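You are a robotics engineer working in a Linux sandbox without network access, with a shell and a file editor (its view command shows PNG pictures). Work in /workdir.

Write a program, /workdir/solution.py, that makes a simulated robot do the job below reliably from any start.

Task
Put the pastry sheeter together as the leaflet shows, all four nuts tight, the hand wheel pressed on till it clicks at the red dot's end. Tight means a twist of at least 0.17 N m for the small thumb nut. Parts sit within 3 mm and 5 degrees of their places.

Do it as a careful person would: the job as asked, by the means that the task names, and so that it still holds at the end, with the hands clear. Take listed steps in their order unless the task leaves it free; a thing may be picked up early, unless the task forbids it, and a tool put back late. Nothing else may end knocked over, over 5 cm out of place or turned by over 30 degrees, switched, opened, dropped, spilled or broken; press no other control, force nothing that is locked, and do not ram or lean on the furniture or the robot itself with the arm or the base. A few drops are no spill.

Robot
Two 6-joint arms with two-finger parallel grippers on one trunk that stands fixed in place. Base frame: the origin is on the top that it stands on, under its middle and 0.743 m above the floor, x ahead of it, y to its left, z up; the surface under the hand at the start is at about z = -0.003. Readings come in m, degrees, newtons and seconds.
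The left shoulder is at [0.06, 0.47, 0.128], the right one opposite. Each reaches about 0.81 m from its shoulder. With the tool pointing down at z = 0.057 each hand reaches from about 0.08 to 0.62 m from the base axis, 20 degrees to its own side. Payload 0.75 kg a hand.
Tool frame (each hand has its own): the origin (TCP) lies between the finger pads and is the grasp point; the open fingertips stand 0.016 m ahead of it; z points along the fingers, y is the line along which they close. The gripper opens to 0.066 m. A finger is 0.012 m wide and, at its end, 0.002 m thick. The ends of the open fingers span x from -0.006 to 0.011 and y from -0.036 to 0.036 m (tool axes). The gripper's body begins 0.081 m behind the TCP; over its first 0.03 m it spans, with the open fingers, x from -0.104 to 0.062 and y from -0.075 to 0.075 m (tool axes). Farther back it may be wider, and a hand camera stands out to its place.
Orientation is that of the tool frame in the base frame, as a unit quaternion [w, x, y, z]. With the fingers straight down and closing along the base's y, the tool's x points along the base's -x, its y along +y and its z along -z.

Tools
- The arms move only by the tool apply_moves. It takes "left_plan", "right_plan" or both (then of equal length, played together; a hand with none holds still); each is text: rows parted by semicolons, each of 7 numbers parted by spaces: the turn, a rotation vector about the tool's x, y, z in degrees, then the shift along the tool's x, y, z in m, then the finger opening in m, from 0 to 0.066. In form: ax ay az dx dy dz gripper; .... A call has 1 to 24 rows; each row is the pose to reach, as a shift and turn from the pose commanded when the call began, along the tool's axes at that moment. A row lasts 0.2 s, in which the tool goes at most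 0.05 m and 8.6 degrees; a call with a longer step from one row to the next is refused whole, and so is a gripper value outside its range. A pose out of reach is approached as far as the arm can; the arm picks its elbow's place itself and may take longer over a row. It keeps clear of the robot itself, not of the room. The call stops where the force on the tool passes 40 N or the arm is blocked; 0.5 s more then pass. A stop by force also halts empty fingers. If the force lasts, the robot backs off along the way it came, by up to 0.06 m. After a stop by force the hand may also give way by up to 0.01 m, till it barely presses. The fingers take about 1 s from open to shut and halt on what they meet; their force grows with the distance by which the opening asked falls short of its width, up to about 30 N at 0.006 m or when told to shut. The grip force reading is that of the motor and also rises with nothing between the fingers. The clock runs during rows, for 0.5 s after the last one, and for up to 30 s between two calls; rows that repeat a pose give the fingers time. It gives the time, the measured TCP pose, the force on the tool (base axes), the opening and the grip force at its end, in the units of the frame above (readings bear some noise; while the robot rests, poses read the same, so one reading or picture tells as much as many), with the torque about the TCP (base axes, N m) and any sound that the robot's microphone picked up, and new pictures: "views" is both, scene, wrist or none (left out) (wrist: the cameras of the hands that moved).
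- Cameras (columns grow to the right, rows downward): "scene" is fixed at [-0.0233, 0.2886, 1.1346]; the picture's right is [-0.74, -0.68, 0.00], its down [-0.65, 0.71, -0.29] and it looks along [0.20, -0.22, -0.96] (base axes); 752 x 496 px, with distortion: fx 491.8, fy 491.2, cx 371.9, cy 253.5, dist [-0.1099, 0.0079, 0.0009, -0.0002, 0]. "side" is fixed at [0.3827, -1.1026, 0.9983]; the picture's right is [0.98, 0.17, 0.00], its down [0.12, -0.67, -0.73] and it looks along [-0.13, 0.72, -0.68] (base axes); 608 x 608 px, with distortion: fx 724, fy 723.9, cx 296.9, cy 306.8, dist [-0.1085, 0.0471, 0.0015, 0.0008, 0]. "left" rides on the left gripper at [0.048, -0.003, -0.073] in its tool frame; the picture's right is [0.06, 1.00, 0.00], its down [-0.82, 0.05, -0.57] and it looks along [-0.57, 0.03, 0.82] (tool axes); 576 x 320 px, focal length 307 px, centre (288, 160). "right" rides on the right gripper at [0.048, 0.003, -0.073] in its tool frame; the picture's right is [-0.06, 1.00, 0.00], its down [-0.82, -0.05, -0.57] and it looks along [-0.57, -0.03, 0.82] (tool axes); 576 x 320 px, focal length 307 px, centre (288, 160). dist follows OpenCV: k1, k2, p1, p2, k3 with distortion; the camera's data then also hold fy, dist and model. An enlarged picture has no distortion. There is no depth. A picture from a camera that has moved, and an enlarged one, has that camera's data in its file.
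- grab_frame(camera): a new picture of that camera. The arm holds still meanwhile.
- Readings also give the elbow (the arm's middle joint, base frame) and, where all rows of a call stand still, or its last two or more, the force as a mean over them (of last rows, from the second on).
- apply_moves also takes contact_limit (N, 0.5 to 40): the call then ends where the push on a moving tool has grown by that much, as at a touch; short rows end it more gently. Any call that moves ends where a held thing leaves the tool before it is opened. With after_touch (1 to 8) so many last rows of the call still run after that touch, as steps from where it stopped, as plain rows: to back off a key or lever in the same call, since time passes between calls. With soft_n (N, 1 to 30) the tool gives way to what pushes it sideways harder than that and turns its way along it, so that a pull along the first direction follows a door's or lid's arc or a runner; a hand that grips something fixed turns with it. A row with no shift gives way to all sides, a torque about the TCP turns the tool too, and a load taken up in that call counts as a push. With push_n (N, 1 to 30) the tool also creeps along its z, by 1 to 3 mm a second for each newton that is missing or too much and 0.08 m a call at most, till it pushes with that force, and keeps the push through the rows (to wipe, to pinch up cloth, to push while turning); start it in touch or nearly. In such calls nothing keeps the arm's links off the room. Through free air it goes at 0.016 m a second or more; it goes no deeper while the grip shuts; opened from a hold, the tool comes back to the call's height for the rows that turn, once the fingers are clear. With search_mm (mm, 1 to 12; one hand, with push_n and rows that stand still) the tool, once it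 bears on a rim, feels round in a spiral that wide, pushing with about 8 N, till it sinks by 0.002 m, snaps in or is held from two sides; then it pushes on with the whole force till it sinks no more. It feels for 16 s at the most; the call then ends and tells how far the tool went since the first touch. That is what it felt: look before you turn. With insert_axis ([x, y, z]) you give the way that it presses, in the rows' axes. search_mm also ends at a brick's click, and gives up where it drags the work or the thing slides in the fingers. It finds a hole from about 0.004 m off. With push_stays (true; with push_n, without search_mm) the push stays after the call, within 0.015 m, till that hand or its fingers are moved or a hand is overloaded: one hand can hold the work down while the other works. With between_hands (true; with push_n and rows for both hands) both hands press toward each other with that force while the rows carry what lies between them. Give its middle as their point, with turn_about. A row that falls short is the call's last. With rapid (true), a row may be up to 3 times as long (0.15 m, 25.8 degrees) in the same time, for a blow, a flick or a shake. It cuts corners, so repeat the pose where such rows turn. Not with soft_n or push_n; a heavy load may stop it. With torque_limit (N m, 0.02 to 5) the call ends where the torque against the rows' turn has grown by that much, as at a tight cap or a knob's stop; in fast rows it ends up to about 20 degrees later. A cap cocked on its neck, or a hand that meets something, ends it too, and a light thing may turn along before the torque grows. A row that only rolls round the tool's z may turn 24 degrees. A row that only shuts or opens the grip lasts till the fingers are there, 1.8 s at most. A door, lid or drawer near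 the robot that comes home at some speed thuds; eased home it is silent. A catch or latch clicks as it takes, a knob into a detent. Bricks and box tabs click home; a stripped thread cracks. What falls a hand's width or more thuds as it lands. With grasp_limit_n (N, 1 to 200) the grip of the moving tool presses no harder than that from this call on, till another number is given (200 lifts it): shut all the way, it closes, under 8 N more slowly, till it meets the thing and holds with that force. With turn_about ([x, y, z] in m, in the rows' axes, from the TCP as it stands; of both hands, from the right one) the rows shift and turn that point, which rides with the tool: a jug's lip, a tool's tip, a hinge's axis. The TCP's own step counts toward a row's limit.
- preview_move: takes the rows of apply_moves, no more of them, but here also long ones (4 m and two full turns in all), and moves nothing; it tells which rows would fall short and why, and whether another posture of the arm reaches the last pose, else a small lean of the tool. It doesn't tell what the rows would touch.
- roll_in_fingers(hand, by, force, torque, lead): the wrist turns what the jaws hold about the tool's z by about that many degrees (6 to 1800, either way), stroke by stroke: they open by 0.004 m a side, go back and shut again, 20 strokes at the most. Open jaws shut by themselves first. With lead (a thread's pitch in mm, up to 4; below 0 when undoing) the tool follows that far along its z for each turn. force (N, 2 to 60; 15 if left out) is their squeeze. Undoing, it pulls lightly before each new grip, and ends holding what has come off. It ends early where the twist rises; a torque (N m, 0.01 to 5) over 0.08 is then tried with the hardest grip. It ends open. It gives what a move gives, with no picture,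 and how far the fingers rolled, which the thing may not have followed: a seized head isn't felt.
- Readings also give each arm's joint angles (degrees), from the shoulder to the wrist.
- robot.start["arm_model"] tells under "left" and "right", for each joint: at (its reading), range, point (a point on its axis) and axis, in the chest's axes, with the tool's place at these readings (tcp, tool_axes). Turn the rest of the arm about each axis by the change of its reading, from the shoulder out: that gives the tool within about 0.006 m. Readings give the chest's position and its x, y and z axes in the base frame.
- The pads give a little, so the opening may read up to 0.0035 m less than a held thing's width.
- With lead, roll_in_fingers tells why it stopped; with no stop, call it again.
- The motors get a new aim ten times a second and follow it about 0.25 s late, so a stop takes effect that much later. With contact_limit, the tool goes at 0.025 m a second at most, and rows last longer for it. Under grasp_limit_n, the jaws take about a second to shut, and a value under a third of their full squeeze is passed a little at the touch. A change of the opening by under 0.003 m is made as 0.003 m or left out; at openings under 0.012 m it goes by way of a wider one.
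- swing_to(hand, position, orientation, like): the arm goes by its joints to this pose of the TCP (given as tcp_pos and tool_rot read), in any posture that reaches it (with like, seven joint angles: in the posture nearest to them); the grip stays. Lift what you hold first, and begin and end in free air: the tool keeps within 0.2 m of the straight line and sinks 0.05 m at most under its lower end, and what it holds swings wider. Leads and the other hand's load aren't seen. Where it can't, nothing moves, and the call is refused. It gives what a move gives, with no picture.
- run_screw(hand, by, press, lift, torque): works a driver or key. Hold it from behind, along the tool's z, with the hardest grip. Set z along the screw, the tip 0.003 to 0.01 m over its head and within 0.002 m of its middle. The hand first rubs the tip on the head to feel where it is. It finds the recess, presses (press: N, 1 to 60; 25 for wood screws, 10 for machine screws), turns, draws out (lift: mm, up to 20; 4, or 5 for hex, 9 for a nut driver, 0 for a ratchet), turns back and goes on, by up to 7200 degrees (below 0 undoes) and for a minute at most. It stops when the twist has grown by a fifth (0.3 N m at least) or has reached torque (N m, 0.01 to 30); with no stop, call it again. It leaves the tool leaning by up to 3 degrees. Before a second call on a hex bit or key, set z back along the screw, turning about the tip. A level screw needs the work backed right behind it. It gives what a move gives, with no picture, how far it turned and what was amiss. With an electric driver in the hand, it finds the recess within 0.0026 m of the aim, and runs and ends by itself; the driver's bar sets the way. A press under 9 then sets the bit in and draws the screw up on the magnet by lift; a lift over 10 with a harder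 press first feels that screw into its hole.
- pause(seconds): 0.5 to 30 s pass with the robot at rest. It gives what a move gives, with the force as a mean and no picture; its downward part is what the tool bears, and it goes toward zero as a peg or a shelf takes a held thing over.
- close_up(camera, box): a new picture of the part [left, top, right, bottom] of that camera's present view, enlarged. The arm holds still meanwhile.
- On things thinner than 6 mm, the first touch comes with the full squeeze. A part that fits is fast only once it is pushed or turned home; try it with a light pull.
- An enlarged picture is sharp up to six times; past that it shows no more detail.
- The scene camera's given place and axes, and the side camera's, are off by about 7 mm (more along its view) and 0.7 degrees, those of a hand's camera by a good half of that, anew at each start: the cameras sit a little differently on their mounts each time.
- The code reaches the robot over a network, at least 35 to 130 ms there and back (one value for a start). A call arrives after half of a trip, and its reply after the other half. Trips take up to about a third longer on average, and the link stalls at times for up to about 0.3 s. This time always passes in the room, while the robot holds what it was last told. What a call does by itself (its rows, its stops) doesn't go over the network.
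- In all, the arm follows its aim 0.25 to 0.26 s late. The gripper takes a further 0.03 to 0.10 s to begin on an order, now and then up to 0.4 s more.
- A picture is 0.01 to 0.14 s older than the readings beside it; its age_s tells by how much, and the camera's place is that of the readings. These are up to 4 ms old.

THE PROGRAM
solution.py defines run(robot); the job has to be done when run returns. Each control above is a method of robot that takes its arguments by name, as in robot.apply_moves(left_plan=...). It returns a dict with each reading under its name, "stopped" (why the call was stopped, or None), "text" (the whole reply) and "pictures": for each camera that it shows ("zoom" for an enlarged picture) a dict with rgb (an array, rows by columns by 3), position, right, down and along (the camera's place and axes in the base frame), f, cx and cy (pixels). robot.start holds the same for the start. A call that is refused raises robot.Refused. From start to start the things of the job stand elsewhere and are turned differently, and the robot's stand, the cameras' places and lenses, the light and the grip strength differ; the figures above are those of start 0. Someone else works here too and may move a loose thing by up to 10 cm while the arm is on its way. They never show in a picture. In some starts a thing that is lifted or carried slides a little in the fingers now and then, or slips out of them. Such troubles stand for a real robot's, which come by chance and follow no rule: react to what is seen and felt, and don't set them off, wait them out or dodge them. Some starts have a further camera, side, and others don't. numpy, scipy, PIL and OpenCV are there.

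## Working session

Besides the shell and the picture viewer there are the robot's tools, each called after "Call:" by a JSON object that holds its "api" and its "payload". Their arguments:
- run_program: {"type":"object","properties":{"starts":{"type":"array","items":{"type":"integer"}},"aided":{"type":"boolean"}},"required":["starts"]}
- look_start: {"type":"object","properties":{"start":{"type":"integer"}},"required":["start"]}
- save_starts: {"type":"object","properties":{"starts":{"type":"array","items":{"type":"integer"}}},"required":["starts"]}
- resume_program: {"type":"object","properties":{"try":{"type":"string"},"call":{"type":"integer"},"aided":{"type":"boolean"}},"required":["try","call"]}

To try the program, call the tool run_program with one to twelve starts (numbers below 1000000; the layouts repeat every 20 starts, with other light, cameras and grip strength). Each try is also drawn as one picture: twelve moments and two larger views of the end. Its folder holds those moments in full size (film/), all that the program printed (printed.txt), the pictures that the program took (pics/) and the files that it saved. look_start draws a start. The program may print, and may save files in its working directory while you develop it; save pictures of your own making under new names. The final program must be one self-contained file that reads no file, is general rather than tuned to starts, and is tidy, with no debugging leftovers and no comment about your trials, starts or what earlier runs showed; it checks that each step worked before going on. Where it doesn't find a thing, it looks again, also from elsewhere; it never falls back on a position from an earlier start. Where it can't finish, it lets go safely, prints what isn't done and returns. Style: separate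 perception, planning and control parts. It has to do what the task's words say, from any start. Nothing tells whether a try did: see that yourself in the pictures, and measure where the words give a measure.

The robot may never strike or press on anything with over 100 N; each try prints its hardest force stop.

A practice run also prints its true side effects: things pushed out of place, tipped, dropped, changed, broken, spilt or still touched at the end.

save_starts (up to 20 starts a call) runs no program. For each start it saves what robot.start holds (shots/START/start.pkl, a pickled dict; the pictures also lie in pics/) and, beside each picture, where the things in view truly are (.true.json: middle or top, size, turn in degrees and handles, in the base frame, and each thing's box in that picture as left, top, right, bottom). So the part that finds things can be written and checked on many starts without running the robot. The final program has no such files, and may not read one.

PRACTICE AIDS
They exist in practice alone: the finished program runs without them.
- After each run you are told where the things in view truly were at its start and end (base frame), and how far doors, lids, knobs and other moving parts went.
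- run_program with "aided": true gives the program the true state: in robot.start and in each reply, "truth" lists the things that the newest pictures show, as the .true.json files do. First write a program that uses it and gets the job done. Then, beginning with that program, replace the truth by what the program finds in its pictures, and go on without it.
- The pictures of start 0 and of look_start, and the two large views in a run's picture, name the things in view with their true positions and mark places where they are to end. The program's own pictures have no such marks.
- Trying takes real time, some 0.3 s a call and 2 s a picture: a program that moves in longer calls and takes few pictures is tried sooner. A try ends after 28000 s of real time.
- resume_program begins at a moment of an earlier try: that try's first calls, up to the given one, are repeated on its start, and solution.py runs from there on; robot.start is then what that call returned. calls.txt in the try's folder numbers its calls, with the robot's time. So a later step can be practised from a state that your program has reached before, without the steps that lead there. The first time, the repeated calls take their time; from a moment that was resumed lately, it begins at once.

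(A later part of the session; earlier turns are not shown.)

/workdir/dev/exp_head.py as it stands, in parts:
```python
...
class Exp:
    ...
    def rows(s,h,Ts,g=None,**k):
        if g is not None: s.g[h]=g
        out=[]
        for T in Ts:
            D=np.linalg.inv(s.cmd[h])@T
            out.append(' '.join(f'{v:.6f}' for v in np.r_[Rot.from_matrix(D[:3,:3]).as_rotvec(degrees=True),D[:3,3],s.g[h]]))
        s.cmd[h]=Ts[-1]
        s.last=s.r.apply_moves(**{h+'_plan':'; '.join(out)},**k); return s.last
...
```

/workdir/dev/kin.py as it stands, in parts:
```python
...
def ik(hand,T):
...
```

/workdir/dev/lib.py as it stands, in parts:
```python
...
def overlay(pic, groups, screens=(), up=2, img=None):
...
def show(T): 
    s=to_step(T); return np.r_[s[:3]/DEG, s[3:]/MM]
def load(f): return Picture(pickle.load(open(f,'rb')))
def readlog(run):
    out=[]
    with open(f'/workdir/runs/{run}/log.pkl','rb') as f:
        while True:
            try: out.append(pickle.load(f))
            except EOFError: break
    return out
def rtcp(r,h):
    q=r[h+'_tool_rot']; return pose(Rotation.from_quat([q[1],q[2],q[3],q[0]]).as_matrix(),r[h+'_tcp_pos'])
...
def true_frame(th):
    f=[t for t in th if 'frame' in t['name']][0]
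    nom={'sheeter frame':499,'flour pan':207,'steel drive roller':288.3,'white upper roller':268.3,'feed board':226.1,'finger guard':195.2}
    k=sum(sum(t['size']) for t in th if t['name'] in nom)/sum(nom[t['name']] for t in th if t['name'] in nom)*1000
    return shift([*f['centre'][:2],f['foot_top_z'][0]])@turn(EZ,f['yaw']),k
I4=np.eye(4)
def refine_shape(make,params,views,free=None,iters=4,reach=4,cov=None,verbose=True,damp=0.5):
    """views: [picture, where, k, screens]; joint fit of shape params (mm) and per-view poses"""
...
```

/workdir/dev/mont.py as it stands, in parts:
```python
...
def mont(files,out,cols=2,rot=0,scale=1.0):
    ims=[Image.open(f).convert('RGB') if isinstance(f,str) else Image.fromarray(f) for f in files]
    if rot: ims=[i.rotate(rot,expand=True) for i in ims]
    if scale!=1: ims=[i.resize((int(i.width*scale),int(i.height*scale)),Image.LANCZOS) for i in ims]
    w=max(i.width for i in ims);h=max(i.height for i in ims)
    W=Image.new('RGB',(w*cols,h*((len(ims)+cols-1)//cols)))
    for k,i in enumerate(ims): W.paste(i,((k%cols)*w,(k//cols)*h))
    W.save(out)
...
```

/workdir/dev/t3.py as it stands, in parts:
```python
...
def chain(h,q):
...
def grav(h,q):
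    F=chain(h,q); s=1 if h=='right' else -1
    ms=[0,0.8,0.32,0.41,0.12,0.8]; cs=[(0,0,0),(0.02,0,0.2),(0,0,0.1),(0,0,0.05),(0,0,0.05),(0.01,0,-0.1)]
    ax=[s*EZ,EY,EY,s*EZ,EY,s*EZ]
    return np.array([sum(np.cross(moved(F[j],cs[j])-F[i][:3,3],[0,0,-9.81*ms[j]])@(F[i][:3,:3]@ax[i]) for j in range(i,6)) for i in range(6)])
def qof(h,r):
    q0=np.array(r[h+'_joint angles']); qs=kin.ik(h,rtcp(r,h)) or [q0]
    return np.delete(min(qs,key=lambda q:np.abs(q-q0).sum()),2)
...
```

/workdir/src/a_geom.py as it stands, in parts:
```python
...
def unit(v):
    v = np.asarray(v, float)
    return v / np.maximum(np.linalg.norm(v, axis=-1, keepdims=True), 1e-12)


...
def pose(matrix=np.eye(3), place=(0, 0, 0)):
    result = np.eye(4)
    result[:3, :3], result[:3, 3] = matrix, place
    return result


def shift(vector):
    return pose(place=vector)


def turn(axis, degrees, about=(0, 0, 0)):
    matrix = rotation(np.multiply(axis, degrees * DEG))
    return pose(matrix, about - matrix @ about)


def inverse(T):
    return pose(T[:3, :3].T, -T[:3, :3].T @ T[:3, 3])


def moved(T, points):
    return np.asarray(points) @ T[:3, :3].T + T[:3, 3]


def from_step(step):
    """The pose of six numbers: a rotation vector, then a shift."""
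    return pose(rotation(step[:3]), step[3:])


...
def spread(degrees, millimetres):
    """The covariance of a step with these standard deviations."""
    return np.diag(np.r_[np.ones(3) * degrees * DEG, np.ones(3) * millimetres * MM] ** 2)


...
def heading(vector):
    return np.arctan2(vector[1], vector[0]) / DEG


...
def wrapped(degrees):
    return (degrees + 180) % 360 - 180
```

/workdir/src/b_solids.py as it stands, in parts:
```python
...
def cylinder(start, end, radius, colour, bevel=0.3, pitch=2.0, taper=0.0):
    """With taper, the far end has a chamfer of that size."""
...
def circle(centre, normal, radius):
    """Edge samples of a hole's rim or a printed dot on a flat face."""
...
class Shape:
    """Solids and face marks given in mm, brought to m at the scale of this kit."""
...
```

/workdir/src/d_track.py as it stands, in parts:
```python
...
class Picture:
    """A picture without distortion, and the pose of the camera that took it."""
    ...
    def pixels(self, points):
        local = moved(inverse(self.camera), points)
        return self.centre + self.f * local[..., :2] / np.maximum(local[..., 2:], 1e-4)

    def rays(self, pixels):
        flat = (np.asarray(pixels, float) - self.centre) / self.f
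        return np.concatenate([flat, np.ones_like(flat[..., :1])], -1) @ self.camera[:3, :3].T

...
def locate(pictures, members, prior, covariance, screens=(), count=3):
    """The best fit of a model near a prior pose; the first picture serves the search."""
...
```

View /workdir/start0/pics/000_scene.png

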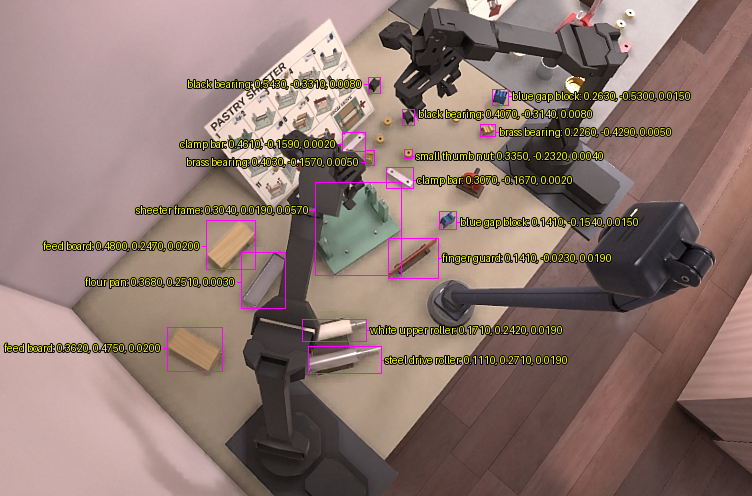

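View /workdir/start0/pics/000_side.png

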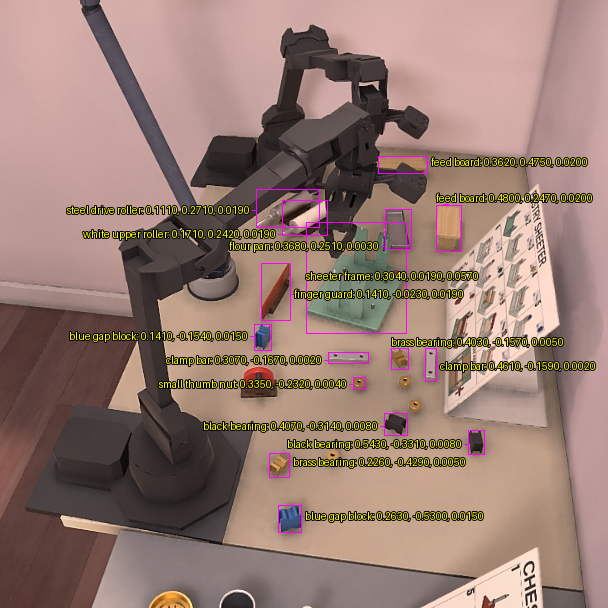

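```bash
cd /workdir && ls runs/00[2-5]_start0 runs/00[2-5]_start0/pics | head -120; head -60 dev/layouts.txt; cat dev/mont.py
```

```text
runs/002_start0:
a_zoom.png
calls.txt
film
film.png
pics
printed.txt
solution.py

runs/002_start0/pics:
000_left.json
000_left.png
000_right.json
000_right.png
000_scene.json
000_scene.png
000_side.json
000_side.png
001_zoom.json
001_zoom.png

runs/003_start0:
b_right.png
calls.txt
d_scene.png
e_zoom.png
f_zoom.png
film
film.png
g_zoom.png
l0_zoom.png
l1_zoom.png
l2_zoom.png
l3_zoom.png
l4_zoom.png
l5_zoom.png
pics
printed.txt
solution.py

runs/003_start0/pics:
000_left.json
000_left.png
000_right.json
000_right.png
000_scene.json
000_scene.png
000_side.json
000_side.png
003_right.json
003_right.png
006_scene.json
006_scene.png
007_zoom.json
007_zoom.png
008_zoom.json
008_zoom.png
009_zoom.json
009_zoom.png
010_zoom.json
010_zoom.png
011_zoom.json
011_zoom.png
012_zoom.json
012_zoom.png
013_zoom.json
013_zoom.png
014_zoom.json
014_zoom.png
015_zoom.json
015_zoom.png

runs/004_start0:
calls.txt
film
film.png
pics
printed.txt
solution.py
v0.png
v0_0.png
v0_1.png
v0_2.png
v1.png
v1_0.png
v1_1.png
v1_2.png
v2.png
v2_0.png
v2_1.png
v2_2.png

runs/004_start0/pics:
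000_left.json
000_left.png
000_right.json
000_right.png
000_scene.json
000_scene.png
000_side.json
000_side.png
006_right.json
006_right.png
007_zoom.json
007_zoom.png
008_zoom.json
008_zoom.png
009_zoom.json
009_zoom.png
012_right.json
012_right.png
013_zoom.json
013_zoom.png
014_zoom.json
014_zoom.png
015_zoom.json
015_zoom.png
017_right.json
017_right.png
018_zoom.json
START 0 ['scene', 'right', 'left', 'side'] [0.2815, 0.0636, 0.2655] [0.2892, -0.2039, 0.3108] [0.0002, -0.0, 0.1282] [-0.0233  0.2886  1.1346] 491.8 (496, 752, 3) 306.6
    black bearing [0.407, -0.314, 0.008] [0.018, 0.032, 0.023] 71.0 0 [-0.003, 0.02]
    black bearing [0.543, -0.331, 0.008] [0.018, 0.032, 0.023] 10.0 0 [-0.003, 0.02]
    blue gap block [0.141, -0.154, 0.015] [0.018, 0.032, 0.036] 168.0 0 [-0.003, 0.033]
    blue gap block [0.263, -0.53, 0.015] [0.018, 0.032, 0.036] 116.0 0 [-0.003, 0.033]
    brass bearing [0.226, -0.429, 0.005] [0.018, 0.032, 0.017] -28.0 0 [-0.003, 0.014]
    brass bearing [0.403, -0.157, 0.005] [0.018, 0.032, 0.017] -148.0 0 [-0.003, 0.014]
    clamp bar [0.307, -0.167, 0.002] [0.017, 0.073, 0.009] -83.0 0 [-0.003, 0.006]
    clamp bar [0.461, -0.159, 0.002] [0.017, 0.073, 0.009] -179.0 0 [-0.003, 0.006]
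    feed board [0.362, 0.475, 0.02] [0.112, 0.052, 0.047] -165.0 0 [-0.003, 0.044]
    feed board [0.48, 0.247, 0.02] [0.112, 0.052, 0.047] 91.0 0 [-0.003, 0.044]
    finger guard [0.141, -0.023, 0.019] [0.146, 0.004, 0.033] -101.0 0 [0.002, 0.035]
    flour pan [0.368, 0.251, 0.003] [0.139, 0.043, 0.012] 101.0 0 [-0.003, 0.009]
    sheeter frame [0.304, 0.019, 0.057] [0.197, 0.15, 0.121] 77.0 0 [-0.003, 0.118]
    small thumb nut [0.335, -0.232, 0.004] [0.022, 0.022, 0.015] -125.0 0 [-0.003, 0.012]
    steel drive roller [0.111, 0.271, 0.019] [0.034, 0.034, 0.202] -34.0 90 [0.001, 0.037]
    white upper roller [0.171, 0.242, 0.019] [0.034, 0.034, 0.184] 146.0 90 [0.001, 0.037]
START 1 ['scene', 'right', 'left', 'side'] [0.2826, 0.059, 0.2659] [0.2578, -0.1295, 0.2934] [0.0001, 0.0, 0.1279] [-0.1161 -0.3893  1.4362] 619.2 (496, 752, 3) 306.6
    black bearing [0.447, -0.291, 0.002] [0.019, 0.034, 0.024] -157.0 0 [-0.01, 0.015]
    black bearing [0.456, -0.138, 0.002] [0.019, 0.034, 0.024] -164.0 0 [-0.01, 0.015]
    blue gap block [0.253, -0.225, 0.01] [0.019, 0.034, 0.039] 7.0 0 [-0.01, 0.029]
    blue gap block [0.356, -0.101, 0.01] [0.019, 0.034, 0.039] -111.0 0 [-0.01, 0.029]
    brass bearing [0.109, -0.15, -0.001] [0.019, 0.034, 0.018] 117.0 0 [-0.01, 0.008]
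    brass bearing [0.311, -0.362, -0.001] [0.019, 0.034, 0.018] 164.0 0 [-0.01, 0.008]
    clamp bar [0.387, -0.442, -0.005] [0.018, 0.078, 0.01] 156.0 0 [-0.01, 0.0]
    clamp bar [0.485, -0.055, -0.005] [0.018, 0.078, 0.01] 154.0 0 [-0.01, 0.0]
    feed board [0.578, 0.25, 0.015] [0.12, 0.056, 0.05] 103.0 0 [-0.01, 0.04]
    feed board [0.59, 0.414, 0.015] [0.12, 0.056, 0.05] -18.0 0 [-0.01, 0.04]
    finger guard [0.194, -0.032, 0.014] [0.157, 0.004, 0.035] -103.0 0 [-0.004, 0.031]
    flour pan [0.399, 0.253, -0.003] [0.148, 0.046, 0.013] -116.0 0 [-0.01, 0.003]
    sheeter frame [0.367, 0.045, 0.055] [0.211, 0.161, 0.129] -95.0 0 [-0.01, 0.12]
    small thumb nut [0.448, -0.208, -0.002] [0.023, 0.023, 0.016] -105.0 0 [-0.01, 0.006]
    steel drive roller [0.178, 0.279, 0.014] [0.036, 0.036, 0.217] 25.0 90 [-0.005, 0.033]
    white upper roller [0.238, 0.318, 0.014] [0.036, 0.036, 0.197] -155.0 90 [-0.005, 0.033]
START 2 ['scene', 'right', 'left', 'side'] [0.2797, 0.0697, 0.2637] [0.3423, -0.2405, 0.2653] [0.0002, -0.0001, 0.1281] [-0.2611 -0.0952  1.1251] 544.7 (496, 752, 3) 306.6
    black bearing [0.337, -0.127, 0.008] [0.018, 0.032, 0.023] -75.0 0 [-0.003, 0.02]
    black bearing [0.367, -0.303, 0.008] [0.018, 0.032, 0.023] -124.0 0 [-0.003, 0.02]
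    blue gap block [0.006, -0.174, 0.015] [0.018, 0.032, 0.036] 25.0 0 [-0.003, 0.033]
    blue gap block [0.109, -0.092, 0.015] [0.018, 0.032, 0.036] 44.0 0 [-0.003, 0.033]
    brass bearing [0.026, -0.091, 0.005] [0.018, 0.032, 0.017] 126.0 0 [-0.003, 0.014]
    brass bearing [0.354, -0.073, 0.005] [0.018, 0.032, 0.017] -93.0 0 [-0.003, 0.014]
    clamp bar [0.178, -0.123, 0.002] [0.017, 0.073, 0.009] -61.0 0 [-0.003, 0.006]
    clamp bar [0.226, -0.253, 0.002] [0.017, 0.073, 0.009] -49.0 0 [-0.003, 0.006]
    feed board [0.4, 0.254, 0.02] [0.112, 0.052, 0.047] -2.0 0 [-0.003, 0.044]
    feed board [0.448, 0.424, 0.02] [0.112, 0.052, 0.047] -3.0 0 [-0.003, 0.044]
    finger guard [0.121, 0.051, 0.019] [0.145, 0.004, 0.033] -92.0 0 [0.003, 0.035]
    flour pan [-0.048, 0.152, 0.003] [0.138, 0.043, 0.012] -37.0 0 [-0.003, 0.009]
    sheeter frame [0.231, 0.03, 0.057] [0.196, 0.149, 0.12] -90.0 0 [-0.003, 0.117]
    small thumb nut [0.224, -0.187, 0.004] [0.021, 0.021, 0.015] 40.0 0 [-0.003, 0.012]
    steel drive roller [0.16, 0.262, 0.019] [0.034, 0.034, 0.201] -8.0 90 [0.001, 0.037]
    white upper roller [0.224, 0.262, 0.019] [0.034, 0.034, 0.183] -8.0 90 [0.001, 0.037]
START 3 ['scene', 'right', 'left', 'side'] [0.344, 0.0772, 0.2182] [0.3052, -0.1761, 0.2558] [0.0, 0.0, 0.1281] [ 0.5052 -0.3063  1.4716] 531.4 (496, 752, 3) 306.6
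    black bearing [0.118, -0.096, 0.006] [0.021, 0.037, 0.026] -169.0 0 [-0.007, 0.019]
    black bearing [0.592, -0.341, 0.006] [0.021, 0.037, 0.026] 112.0 0 [-0.007, 0.019]
    blue gap block [0.273, -0.465, 0.014] [0.021, 0.037, 0.042] 132.0 0 [-0.007, 0.035]
    blue gap block [0.501, -0.42, 0.014] [0.021, 0.037, 0.042] -37.0 0 [-0.007, 0.035]
    brass bearing [0.316, -0.275, 0.003] [0.021, 0.037, 0.019] -168.0 0 [-0.007, 0.012]
    brass bearing [0.32, -0.214, 0.003] [0.021, 0.037, 0.019] 20.0 0 [-0.007, 0.012]
    clamp bar [0.361, -0.144, -0.001] [0.019, 0.084, 0.011] 104.0 0 [-0.007, 0.004]
    clamp bar [0.46, -0.22, -0.001] [0.019, 0.084, 0.011] -49.0 0 [-0.007, 0.004]
import sys
from PIL import Image
def mont(files,out,cols=2,rot=0,scale=1.0):
    ims=[Image.open(f).convert('RGB') if isinstance(f,str) else Image.fromarray(f) for f in files]
    if rot: ims=[i.rotate(rot,expand=True) for i in ims]
    if scale!=1: ims=[i.resize((int(i.width*scale),int(i.height*scale)),Image.LANCZOS) for i in ims]
    w=max(i.width for i in ims);h=max(i.height for i in ims)
    W=Image.new('RGB',(w*cols,h*((len(ims)+cols-1)//cols)))
    for k,i in enumerate(ims): W.paste(i,((k%cols)*w,(k//cols)*h))
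    W.save(out)
if __name__=='__main__':
    mont(sys.argv[5:],sys.argv[1],int(sys.argv[2]),int(sys.argv[3]),float(sys.argv[4]))
```

```bash
cd /workdir && python3 dev/mont.py dev/m.png 3 0 0.8 runs/003_start0/l[0-5]_zoom.png; python3 dev/mont.py dev/m2.png 3 0 1 runs/004_start0/v[0-2]_[0-2].png
```

```text
(no output)
```

View /workdir/dev/m2.png

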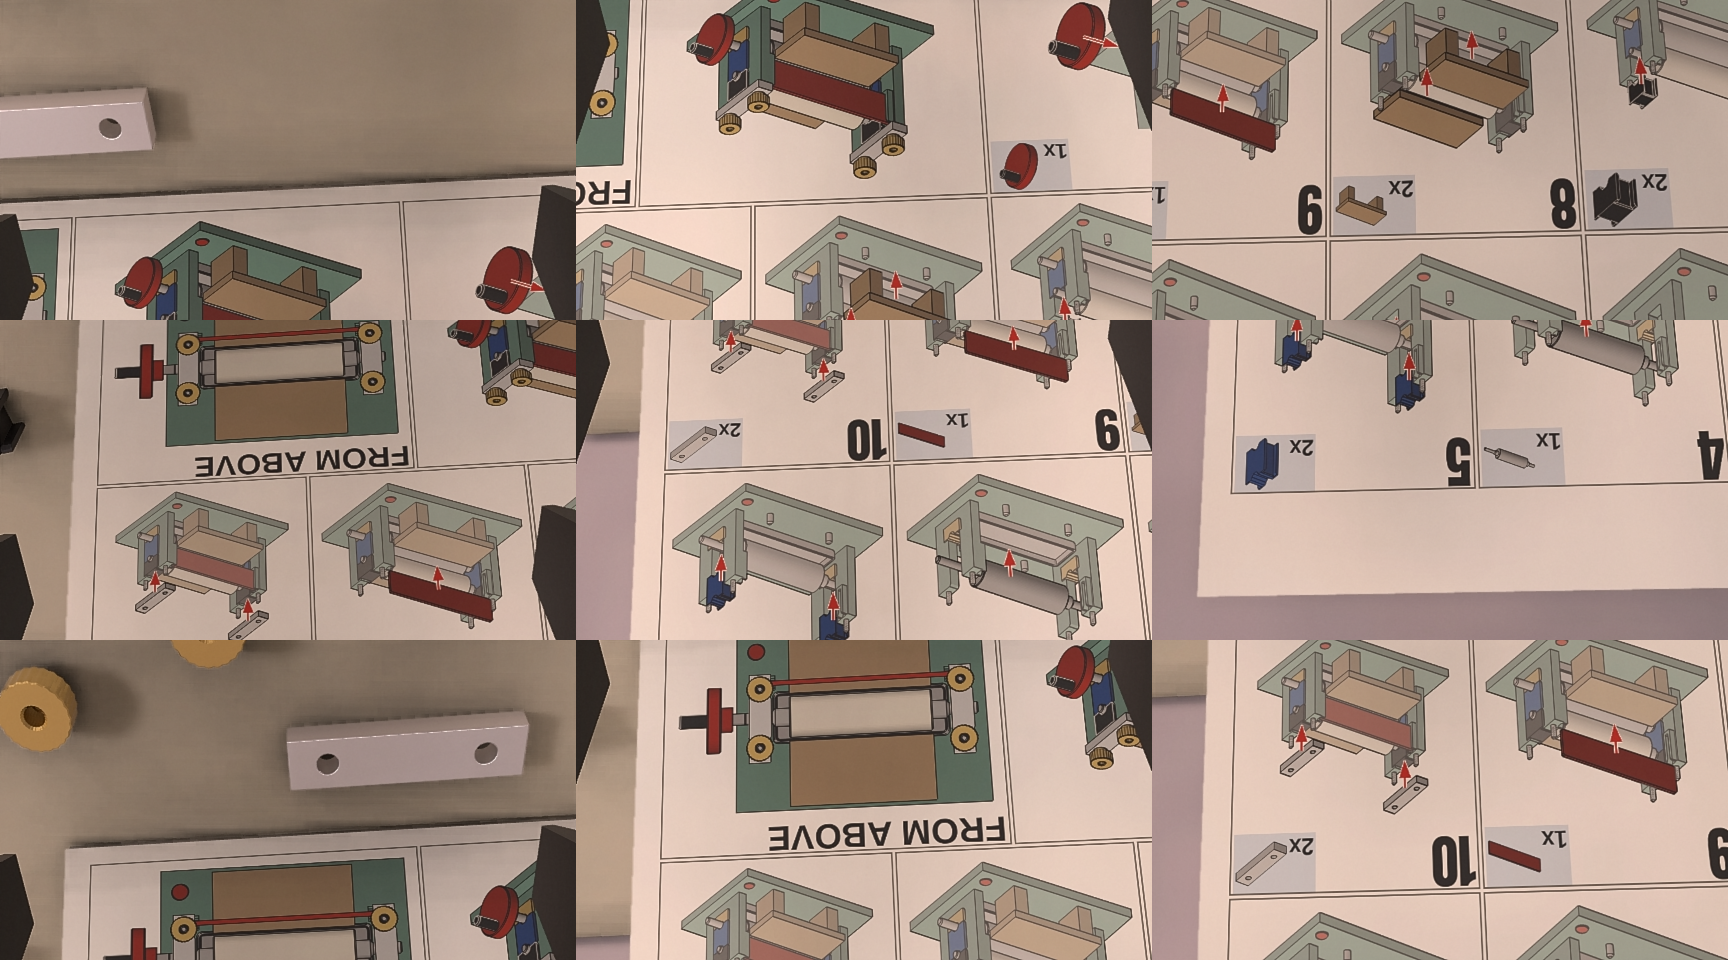

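```bash
cd /workdir && python3 - <<'E'
exec(open('/workdir/dev/lib.py').read())
L=readlog('009_start0'); ims=[]
for n,kw,r,tag in L:
    if tag and tag[0]=='partz' and tag[2]=='wheel': ims.append(r['pictures']['zoom']['rgb'])
for n in ('scene_wheel','side_wheel'):
    im=pickle.load(open(f'runs/005_start0/{n}.pkl','rb'))['rgb']; ims.append(cv2.resize(im,None,fx=320/im.shape[0],fy=320/im.shape[0]))
print(len(ims)); mont(ims,'dev/m.png',3,0,0.9)
z=[r for n,kw,r,tag in L if n=='close_up'][0]; print({k:v for k,v in z['pictures']['zoom'].items() if k!='rgb'}); print(z['text'])
print([r for n,kw,r,tag in L if n=='apply_moves'][0]['text'])
E
```

```text
8
{'position': array([ 0.38, -1.1 ,  1.  ]), 'right': array([0.98, 0.17, 0.  ]), 'down': array([ 0.12, -0.67, -0.73]), 'along': array([-0.13,  0.72, -0.68]), 'f': 2031.1, 'cx': 107.7, 'cy': 46.5, 'age_s': 0.056}
2.81 times; it has an f, cx and cy of its own
time_s: 13.8
left_tcp_pos: [0.4189, 0.4017, 0.1179]
left_tool_rot: [-0.003, 0.0, 1.0, 0.001]
left_ft_force: [0.4, 0.5, 1.3]
left_mean force: [0.13, 0.3, 1.09]
left_moment: [0.01, 0.03, -0.04]
left_gripper_width: 0.066
left_grip_force: 0.1
left_joint angles: [10.8, 5.0, 0.0, 105.2, 0.0, 70.2, 10.8]
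left_elbow: [0.1439, 0.454, 0.422]
right_tcp_pos: [0.4194, -0.5208, 0.1954]
right_tool_rot: [0.431, 0.842, 0.131, 0.298]
right_ft_force: [0.3, -0.8, 0.9]
right_mean force: [1.18, -0.11, 0.4]
right_moment: [0.02, -0.01, 0.04]
right_gripper_width: 0.066
right_grip_force: 0.2
right_joint angles: [18.3, -13.4, 0.0, 133.0, -75.8, 56.4, -135.0]
right_elbow: [0.049, -0.4741, 0.4339]
left joints allow a turn about the tool's z of: [180.0, -160.0]
chest position: [0.0002, -0.0, 0.1282]
chest axes: [[1.0, 0.0, 0.0], [0.0, 1.0, 0.0], [0.0, 0.0, 1.0]]
```

View /workdir/dev/m.png

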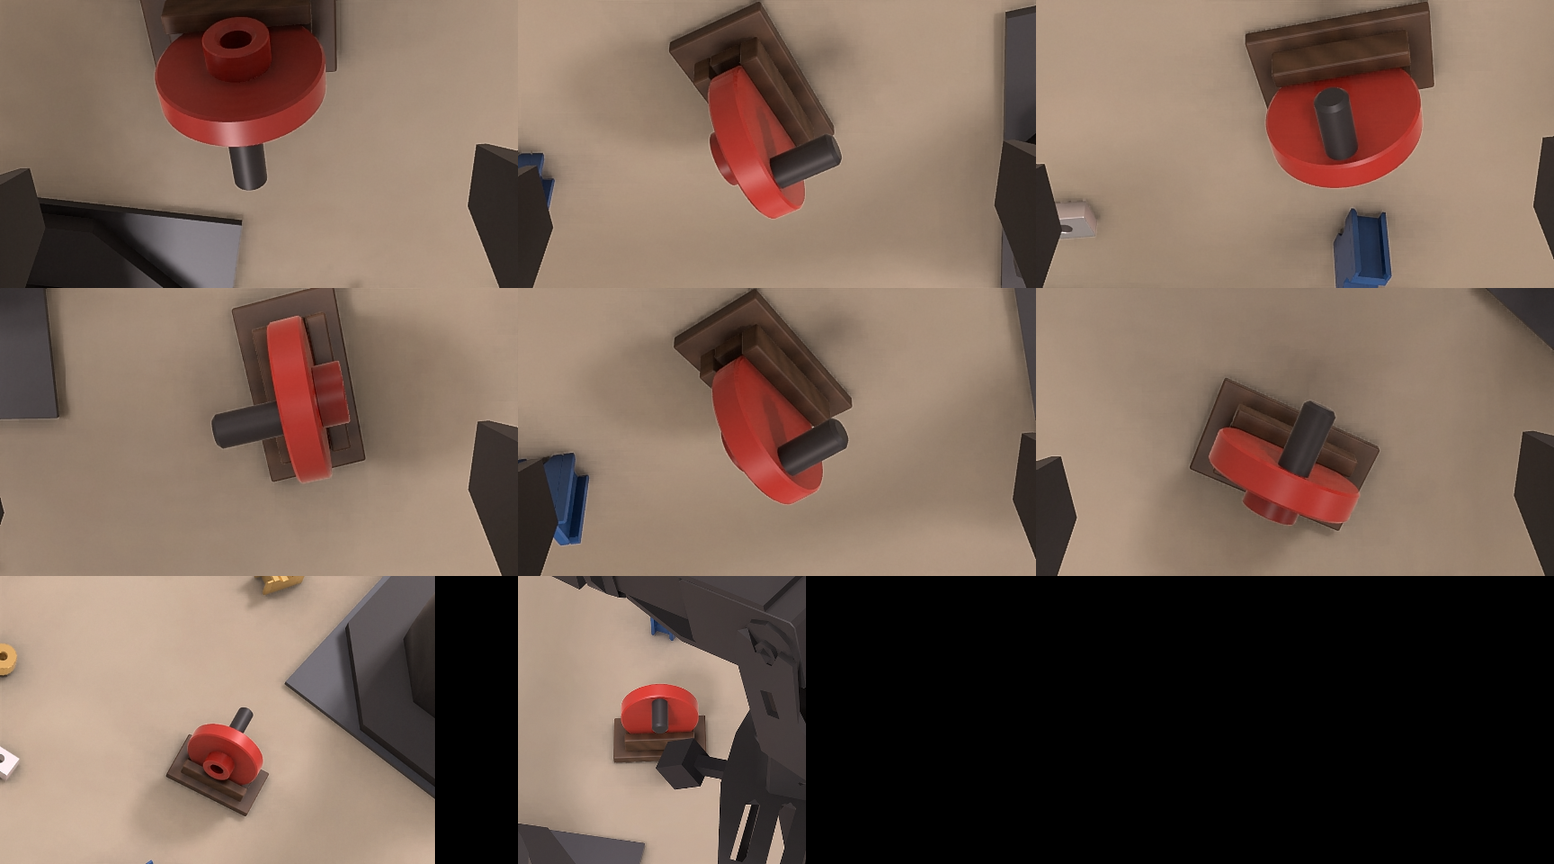

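```bash
cd /workdir && cat > dev/t11.py <<'E'
__name__='x'
exec(open('/workdir/dev/t3.py').read())
from scipy.optimize import minimize
L=readlog('009_start0'); th=L[0][2]['truth']; W,k=true_frame(th); X={'right':(48.1,3.9,-80.3)}; pics=[]
for n,kw,r,tag in L:
    if 'left_tcp_pos' in r: last=r
    if tag and tag[0]=='partz' and tag[2]=='wheel':
        h=tag[1]; p=Picture(r['pictures']['zoom']); T=chain(h,qof(h,last)+[-.97,-.3,.02,1.97,1.05,2.64])[-1]
        p.camera=T@pose((inverse(rtcp(last,h))@p.told)[:3,:3],np.array(X[h])*MM); pics.append(p)
def tri(obs):
    A=np.zeros((3,3));b=np.zeros(3)
    for i,u,v in obs:
        d=unit(pics[i].rays(np.array([u-518*(i%3),v-288*(i//3)])/.9)); M=np.eye(3)-np.outer(d,d); A+=M; b+=M@pics[i].camera[:3,3]
    return np.linalg.solve(A,b)
tip=tri([(0,248,182),(1,836,148),(2,1333,97),(3,216,430),(4,843,433),(5,1321,408)]); print(tip,W[2,3],k)
c1=tri([(1,669,45),(4,674,341),(5,1190,468)]);c2=tri([(1,760,3),(4,757,291),(2,1246,39),(5,1225,381)]);c3=tri([(2,1431,8),(5,1380,449),(4,852,402)])
yaw=heading(c2-c1); print(c1,c2,c3,np.linalg.norm(c2-c1)/k,np.linalg.norm(c3-c2)/k,yaw,heading(c3-c2))
def wheel2(k,R,T,HR,HL,CZ,CR,CL,BR,Z0,SX,SY,ST,JX,JY,JH):
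    return Shape([cylinder((-T,0,0),(T,0,0),R,'c',.5),cylinder((-HL,0,0),(-T,0,0),HR,'c'),cylinder((T,0,CZ),(CL,0,CZ),CR,'c',taper=1.5),box((-SX,SX),(-SY,SY),(Z0,ST),'c',.8)]+[box((s*(T+.5),s*JX),(-JY,JY),(ST,JH),'c',.8) for s in (-1,1)],[circle(np.array([-HL,0,0]),-EX,BR)],k)
mid=(c1+c3)/2; T0=shift([mid[0],mid[1],tip[2]-.02*k])@turn(EZ,heading(c3-c2)-90*np.sign(wrapped(heading(c3-c2)-yaw))); print(moved(inverse(T0),np.array([tip,c1,c2,c3]))/k/MM,(W[2,3]-T0[2,3])/k/MM)
P=dict(R=29,T=5,HR=11,HL=15,CZ=20,CR=5,CL=26,BR=5.5,Z0=-33,SX=20,SY=36,ST=-29,JX=11,JY=26,JH=-17)
views=[]
for p in pics:
    f=locate([p],[(wheel2(k,**P),I4)],T0,spread(.7,2)); views.append([p,f.where,k,(),T0])
refine_shape(wheel2,P,views,iters=10,reach=6,cov=spread(.7,1.5),damp=1)
refine_shape(wheel2,P,views,iters=4,reach=3,cov=spread(.7,1.5),damp=1)
for v in views: print(show(inverse(T0)@v[1]))
ims=[]
for v in views:
    im=overlay(v[0],[([(wheel2(k,**P),I4)],v[1])],up=1); c=v[0].pixels(v[1][:3,3]); x=int(np.clip(c[0]-130,0,316)); ims.append(im[:,x:x+260])
mont(ims,'dev/m.png',6,180)
E
python3 dev/t11.py
```

```text
[ 0.16 -0.3   0.05] -0.003 0.9366492146596859
[ 0.18 -0.24  0.  ] [ 0.19 -0.28  0.  ] [ 0.13 -0.29  0.  ] 0.04001006018010571 0.06892705361644413 -76.9104540788397 -168.12451109060268
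[[ 34.19   2.01  20.  ]
 [-19.99  34.04 -30.58]
 [ 19.99  34.89 -29.25]
 [ 19.99 -34.04 -28.84]] -35.47278191591838
score 0.423 R=29.00(0.07) T=5.29(0.03) HR=11.14(0.05) HL=15.38(0.07) CZ=19.93(0.14) CR=5.55(0.04) CL=25.26(0.28) BR=6.00(0.21) Z0=-33.01(0.15) SX=19.88(0.05) SY=35.75(0.09) ST=-28.42(0.14) JX=11.46(0.05) JY=25.78(0.08) JH=-16.05(0.12)
score 0.500 R=29.18(0.08) T=5.25(0.04) HR=10.97(0.07) HL=15.96(0.08) CZ=19.29(0.16) CR=5.92(0.04) CL=23.13(0.40) BR=6.64(0.23) Z0=-33.93(0.18) SX=19.75(0.05) SY=35.80(0.09) ST=-28.30(0.17) JX=12.24(0.07) JY=25.30(0.10) JH=-15.82(0.15)
score 0.505 R=29.16(0.07) T=5.35(0.03) HR=10.94(0.06) HL=16.08(0.07) CZ=19.39(0.13) CR=5.90(0.04) CL=23.06(0.26) BR=6.80(0.20) Z0=-34.14(0.16) SX=19.73(0.05) SY=35.78(0.09) ST=-28.48(0.15) JX=12.47(0.05) JY=25.35(0.08) JH=-15.66(0.12)
score 0.509 R=29.17(0.08) T=5.37(0.04) HR=10.97(0.07) HL=15.99(0.08) CZ=19.24(0.14) CR=5.92(0.04) CL=22.79(0.31) BR=6.72(0.24) Z0=-34.07(0.19) SX=19.76(0.05) SY=35.85(0.09) ST=-28.46(0.17) JX=12.52(0.07) JY=25.33(0.10) JH=-15.55(0.15)
[-0.45  1.41  1.17  4.67  0.88  0.32]
[-0.03  3.61  0.26  1.06 -1.3  -0.68]
[-1.58  2.84  1.49 -3.31  2.77 -3.5 ]
[ 0.06 -0.08  0.21  2.03  2.98  1.47]
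[-0.84  3.17  0.42  0.24 -1.55 -0.84]
[-0.6   3.87  0.3   1.39  0.68 -1.56]
```

View /workdir/dev/m.png

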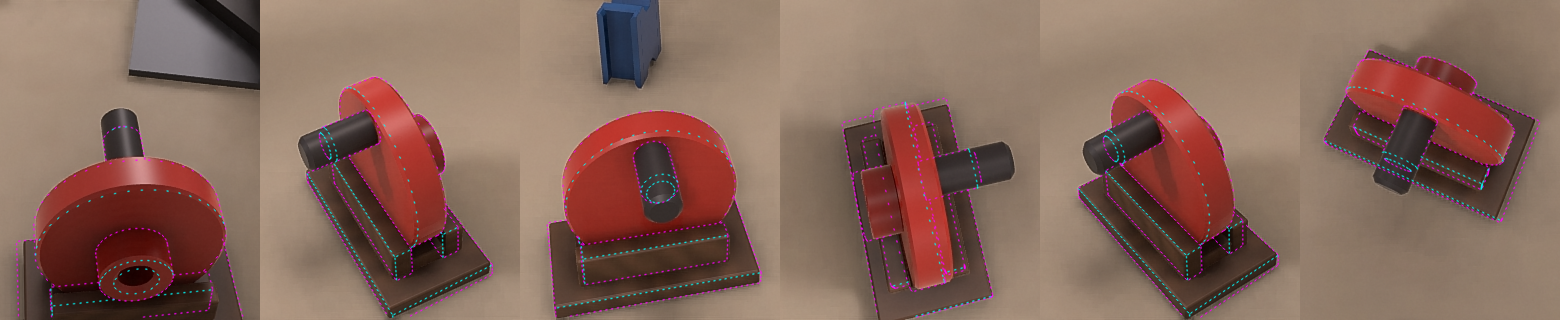

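```bash
cd /workdir && sed -i 's/^P=dict.*/P=dict(R=30,T=6,HR=11.5,HL=17,CZ=20,CR=6,CL=35,BR=5.5,Z0=-35,SX=20,SY=35,ST=-30,JX=12.5,JY=26,JH=-17)/; s/T0,spread(.7,2))/T0,spread(.5,3))/; s/cov=spread(.7,1.5)/cov=spread(.3,3)/g; s/iters=10,reach=6/iters=16,reach=5/' dev/t11.py && python3 dev/t11.py | tail -9
```

```text
score 0.489 R=29.08(0.13) T=6.44(0.05) HR=11.21(0.08) HL=17.23(0.12) CZ=18.02(0.18) CR=5.95(0.05) CL=34.00(0.18) BR=6.71(0.27) Z0=-34.72(0.21) SX=20.24(0.10) SY=35.31(0.15) ST=-29.22(0.19) JX=13.88(0.07) JY=26.21(0.13) JH=-16.30(0.17)
score 0.488 R=29.10(0.13) T=6.42(0.04) HR=11.21(0.07) HL=17.16(0.10) CZ=18.07(0.15) CR=5.94(0.04) CL=33.78(0.17) BR=6.79(0.24) Z0=-34.63(0.19) SX=20.17(0.09) SY=35.32(0.15) ST=-29.01(0.17) JX=13.81(0.07) JY=26.16(0.12) JH=-16.07(0.14)
score 0.488 R=29.09(0.13) T=6.38(0.05) HR=11.18(0.08) HL=17.14(0.12) CZ=17.96(0.18) CR=5.94(0.05) CL=33.60(0.18) BR=6.74(0.24) Z0=-34.43(0.21) SX=20.16(0.10) SY=35.34(0.15) ST=-28.89(0.20) JX=13.81(0.08) JY=26.21(0.13) JH=-15.94(0.17)
[-1.49  0.26  0.44  7.44  0.26 -2.81]
[ 0.05  0.07  0.07 -0.74 -0.84 -0.11]
[-1.13  0.41  1.04 -2.81  2.5  -1.35]
[-0.62  0.52  0.32  5.49  3.01  0.94]
[-0.33  0.05  0.36 -2.19 -3.35 -1.92]
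[-1.2   0.05  0.41 -1.35 -0.1  -4.09]
```

View /workdir/dev/m.png

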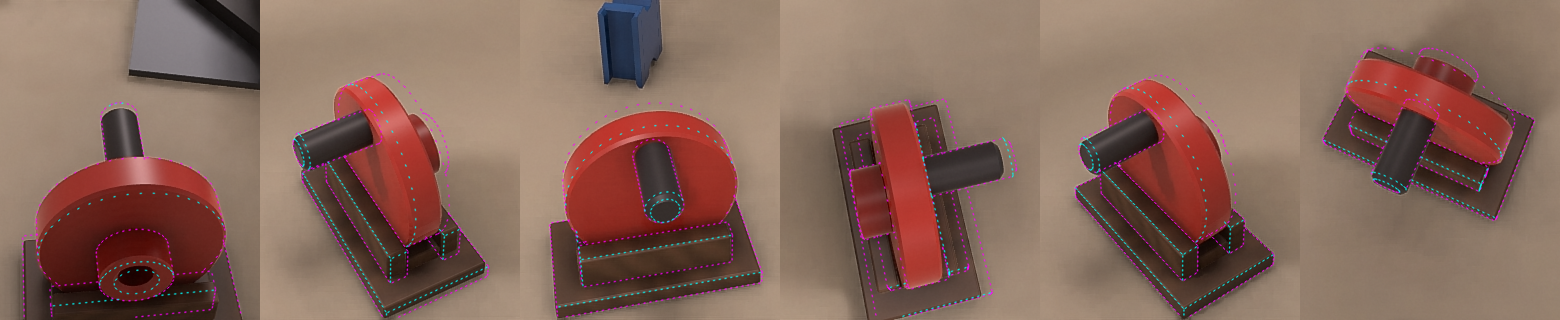

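```bash
cd /workdir && python3 - <<'E'
src=open('dev/t11.py').read().split('P=dict')[0]; exec(src)
def wh(k,R,T,HR,HL,CZ,CR,CL,BR,CT): return Shape([cylinder((-T,0,0),(T,0,0),R,'c',.5),cylinder((-HL,0,0),(-T,0,0),HR,'c'),cylinder((T,0,CZ),(CL,0,CZ),CR,'c',taper=CT)],[circle(np.array([-HL,0,0]),-EX,BR)],k)
def st(k,Z0,SX,SY,ST,J0,JX,JY,JH): return Shape([box((-SX,SX),(-SY,SY),(Z0,ST),'c',.8)]+[box((s*J0,s*JX),(-JY,JY),(ST,JH),'c',.8) for s in (-1,1)],(),k)
P=dict(R=28,T=5.5,HR=11,HL=15.5,CZ=18,CR=5.7,CL=31,BR=5.3,CT=1.5); S=dict(Z0=-34,SX=20,SY=35,ST=-29,J0=6.4,JX=13.8,JY=26,JH=-16)
sv=[];wv=[]
for p in pics:
    f=locate([p],[(wh(k,**P),turn(EY,3,(0,0,-.028))),(st(k,**S),I4)],T0,spread(.5,3),count=5)
    a=f.where@turn(EY,3,(0,0,-.028)); sv.append([p,f.where,k,[(wh(k,**P),a,2*MM)]]); scr=[(st(k,**S),f.where,1*MM)]
    wv.append([p,locate([p],[(wh(k,**P),I4)],a,spread(2,2),scr,5).where,k,scr])
refine_shape(st,S,sv,free=['Z0','SY','J0','JX','JY','JH'],iters=8,reach=5,cov=spread(.3,3),damp=1)
refine_shape(wh,P,wv,free=[n for n in P if n!='R'],iters=12,reach=5,cov=spread(1,3),damp=1)
for v,s in zip(wv,sv): print(show(inverse(s[1])@v[1]),show(inverse(T0)@s[1]), unit(moved(inverse(s[1]),s[0].camera[:3,3])))
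ims=[]
for v,s in zip(wv,sv):
    im=overlay(v[0],[([(wh(k,**P),I4),(st(k,**S),inverse(v[1])@s[1])],v[1])],up=1); c=v[0].pixels(v[1][:3,3]); x=int(np.clip(c[0]-130,0,316)); ims.append(im[:,x:x+260])
mont(ims,'dev/m.png',6,180)
E
```

```text
[ 0.16 -0.3   0.05] -0.003 0.9366492146596859
[ 0.18 -0.24  0.  ] [ 0.19 -0.28  0.  ] [ 0.13 -0.29  0.  ] 0.04001006018010571 0.06892705361644413 -76.9104540788397 -168.12451109060268
[[ 34.19   2.01  20.  ]
 [-19.99  34.04 -30.58]
 [ 19.99  34.89 -29.25]
 [ 19.99 -34.04 -28.84]] -35.47278191591838
score 0.647 Z0=-34.52(0.09) SY=34.91(0.07) J0=6.71(0.11) JX=13.74(0.04) JY=26.01(0.07) JH=-16.18(0.11)
score 0.683 Z0=-34.70(0.10) SY=35.02(0.08) J0=6.62(0.11) JX=13.86(0.05) JY=26.06(0.08) JH=-15.93(0.13)
score 0.589 T=5.45(0.03) HR=10.64(0.05) HL=15.41(0.06) CZ=18.69(0.13) CR=5.67(0.03) CL=30.03(0.10) BR=5.40(0.19) CT=1.30(0.10)
score 0.676 T=5.28(0.04) HR=10.72(0.05) HL=15.32(0.06) CZ=18.91(0.15) CR=5.68(0.03) CL=28.94(0.09) BR=6.51(0.21) CT=1.40(0.10)
[-1.53  4.66  0.29  1.44 -0.13 -0.08] [-0.46  0.35 -0.07 -0.49  1.53  6.4 ] [-0.52  0.09  0.85]
[-0.35  4.88  0.23  5.16  6.97  6.27] [-0.3  -0.08  0.23 -0.54 -1.72  0.62] [0.34 0.62 0.7 ]
[-2.74  4.39 -0.06  8.44  0.45  5.62] [ 0.31  0.59  0.14 -1.35  1.4   0.24] [ 0.75 -0.07  0.66]
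[-1.71  6.16  0.14  1.61 -1.31  7.87] [-1.02  0.43  0.2   2.24  2.91 -0.83] [ 0.03 -0.17  0.99]
[-0.69  4.8   0.06  6.    7.05  5.93] [-0.03  0.16  0.12 -0.8  -1.64  0.6 ] [0.44 0.62 0.65]
[-0.28  3.36  0.02  3.68  1.53  8.7 ] [-1.15  1.39  0.36 -0.04  0.12 -1.25] [0.25 0.11 0.96]
```

View /workdir/dev/m.png

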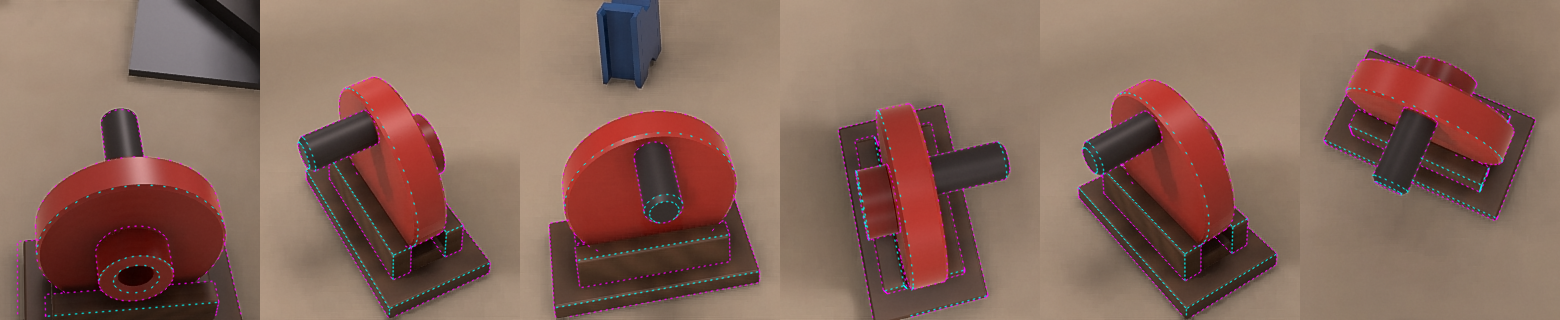

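```bash
cd /workdir && cat dev/t6.py | head -20; python3 - <<'E'
__name__='x'
exec(open('/workdir/dev/t3.py').read())
for run in ('006_start0','006_start3','006_start10','007_start0','008_start0','009_start0'):
    L=readlog(run); d=L[0][2]; cmd={h:rtcp(d,h) for h in HANDS}; q={h:qof(h,d) for h in HANDS}; rows=[]
    for n,kw,r,tag in L[1:]:
        if n=='swing_to':
            h=kw['hand']; o=kw['orientation']; cmd[h]=pose(Rotation.from_quat([*o[1:],o[0]]).as_matrix(),kw['position'])
        elif n=='apply_moves':
            h='left' if 'left_plan' in kw else 'right'; v=np.array(kw[h+'_plan'].split(';')[-1].split(),float); cmd[h]=cmd[h]@from_step(np.r_[v[:3]*DEG,v[3:6]])
        else: continue
        q1=qof(h,r); qc=kin.ik(h,cmd[h])
        if qc and not r['stopped']:
            qc=min((np.delete(x,2) for x in qc),key=lambda x:np.abs(x-q1).sum()); rows.append((qc-q1,q1-q[h],grav(h,q1)))
        q[h]=q1
    lag,dq,g=map(np.array,zip(*rows)); print(run,len(lag),'g',g.mean(0),g.std(0))
    for j in range(6):
        m=(np.abs(dq[:,j])>.25)&(np.abs(lag[:,j])<4); s=np.sign(dq[m,j]); A=np.c_[np.ones(m.sum()),g[m,j],s,s*np.abs(g[m,j])]
        if m.sum()<8: continue
        x=least_squares(lambda x:np.r_[(A@x-lag[m,j])/.1,x],np.zeros(4),loss='soft_l1').x; print('   ',j,m.sum(),x,'mad %.3f'%(1.48*np.median(np.abs(A@x-lag[m,j]))),end='')
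        if j%2: print()
    print()
d=pickle.load(open('shots/0/start.pkl','rb'))
for cam,pts in (('side',[(205,268),(90,5),(148,135),(213,285)]),):
    p=Picture(d['pictures'][cam]); u=cv2.undistortPoints(np.array(pts,float)[:,None],p.lens,p.distortion)[:,0]*p.f+p.centre
    r=p.rays(u); e=p.camera[:3,3]; print(np.round(e+r*(-e[1]/r[:,1:2]),3).tolist())
E
```

```text
exec(open('/workdir/dev/lib.py').read())
L=readlog('009_start0'); ims=[];f=[]
for n,kw,r,tag in L:
    if 'left_tcp_pos' in r: last=r
    if tag and tag[0]=='grip' and r.get('pictures'):
        p=Picture(r['pictures']['zoom']); T=rtcp(last,'right'); ax=1 if tag[2]=='x' else 0
        u,v=np.meshgrid(np.arange(-120,120,1/3),np.arange(-230,40,1/3)); P=np.zeros(u.shape+(3,)); P[...,ax]=u*MM; P[...,2]=v*MM
        im=p.sample(p.rgb,p.pixels(moved(T,P))); im=(255*(im/255)**0.55).astype(np.uint8)
        for a in range(-120,120,20): cv2.line(im,((a+120)*3,0),((a+120)*3,999),(0,255,255),1); cv2.putText(im,str(a),((a+120)*3,12),0,.4,(0,0,255))
        for a in range(-220,40,20): cv2.line(im,(0,(a+230)*3),(999,(a+230)*3),(0,255,255),1); cv2.putText(im,str(a),(0,(a+230)*3),0,.4,(0,0,255))
        ims.append(im)
    if tag and tag[0]=='fing' and tag[1]=='right' and tag[2] in (0.066,0.035,0.02,0): f.append((255*(r['pictures']['right']['rgb']/255)**0.55).astype(np.uint8))
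mont(ims[:2],'dev/m.png',2); mont(f[:4],'dev/m2.png',2)
006_start0 101 g [ 0.    7.44  3.95 -0.01 -0.05  0.  ] [0.   1.25 0.09 0.07 0.06 0.  ]
    0 41 [-0.01  0.    0.22  0.  ] mad 0.089    1 42 [-0.03 -0.14  0.26  0.06] mad 0.153
    2 56 [ 0.02 -0.16 -0.32  0.22] mad 0.242    3 38 [ 0.02 -0.99  0.22  0.08] mad 0.127
    4 54 [ 0.03 -0.87  0.15 -0.45] mad 0.189    5 41 [-0.01 -0.03  0.44 -0.03] mad 0.149

006_start3 66 g [ 0.    7.66  3.96 -0.01 -0.03  0.  ] [0.   1.32 0.1  0.09 0.08 0.  ]
    0 34 [-0.01  0.    0.22  0.  ] mad 0.128    1 38 [-0.4  -0.1  -0.12  0.12] mad 0.140
    2 45 [-1.88  0.32  0.7  -0.  ] mad 0.193    3 33 [-0.05 -0.69  0.1   0.97] mad 0.139
    4 42 [-0.05 -0.28  0.21  0.08] mad 0.208    5 36 [0.06 0.01 0.37 0.1 ] mad 0.150

006_start10 98 g [ 0.    7.66  3.94 -0.01 -0.05  0.  ] [0.   1.25 0.08 0.07 0.07 0.  ]
    0 35 [-0.03  0.    0.25  0.  ] mad 0.066    1 41 [-0.55 -0.08 -0.17  0.12] mad 0.146
    2 59 [-0.65  0.03 -0.38  0.24] mad 0.195    3 34 [-0.03 -0.83  0.2   0.23] mad 0.134
    4 51 [-0.07 -1.23  0.18 -1.11] mad 0.249    5 37 [-0.08 -0.11  0.43  0.04] mad 0.151

007_start0 216 g [ 0.    6.21  3.74 -0.02 -0.1   0.  ] [0.   2.38 0.15 0.01 0.01 0.  ]
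    0 84 [-0.06  0.    0.16  0.  ] mad 0.124    1 100 [-0.19 -0.12  0.16  0.06] mad 0.172
    2 123 [ 3.52 -1.11  1.83 -0.38] mad 0.258    3 105 [0.06 0.03 0.1  0.08] mad 0.113
    4 134 [-0.    0.04  0.04 -0.37] mad 0.249    5 80 [-0.05 -0.03  0.17 -0.06] mad 0.168

008_start0 94 g [ 0.    8.55  3.87  0.   -0.11  0.  ] [0.   0.87 0.01 0.   0.   0.  ]
    2 12 [ 0.17 -0.2   0.17 -0.07] mad 0.510    4 9 [ 0.06 -0.21 -0.01 -0.2 ] mad 0.397
009_start0 111 g [ 0.    5.02  3.79  0.02 -0.07  0.  ] [0.   1.84 0.2  0.13 0.09 0.01]
    0 76 [-0.01 -0.    0.26  0.  ] mad 0.119    1 92 [-0.18 -0.11  0.1   0.08] mad 0.129
    2 92 [-3.55  0.77  2.65 -0.55] mad 0.188    3 74 [ 0.05 -0.64  0.09  0.54] mad 0.161
    4 92 [ 0.   -0.15  0.04  0.39] mad 0.178    5 82 [ 0.02  0.51  0.44 -0.07] mad 0.203

[[-0.007, 0.0, 0.034], [-0.157, 0.0, 0.575], [-0.089, 0.0, 0.339], [0.006, 0.0, -0.011]]
```

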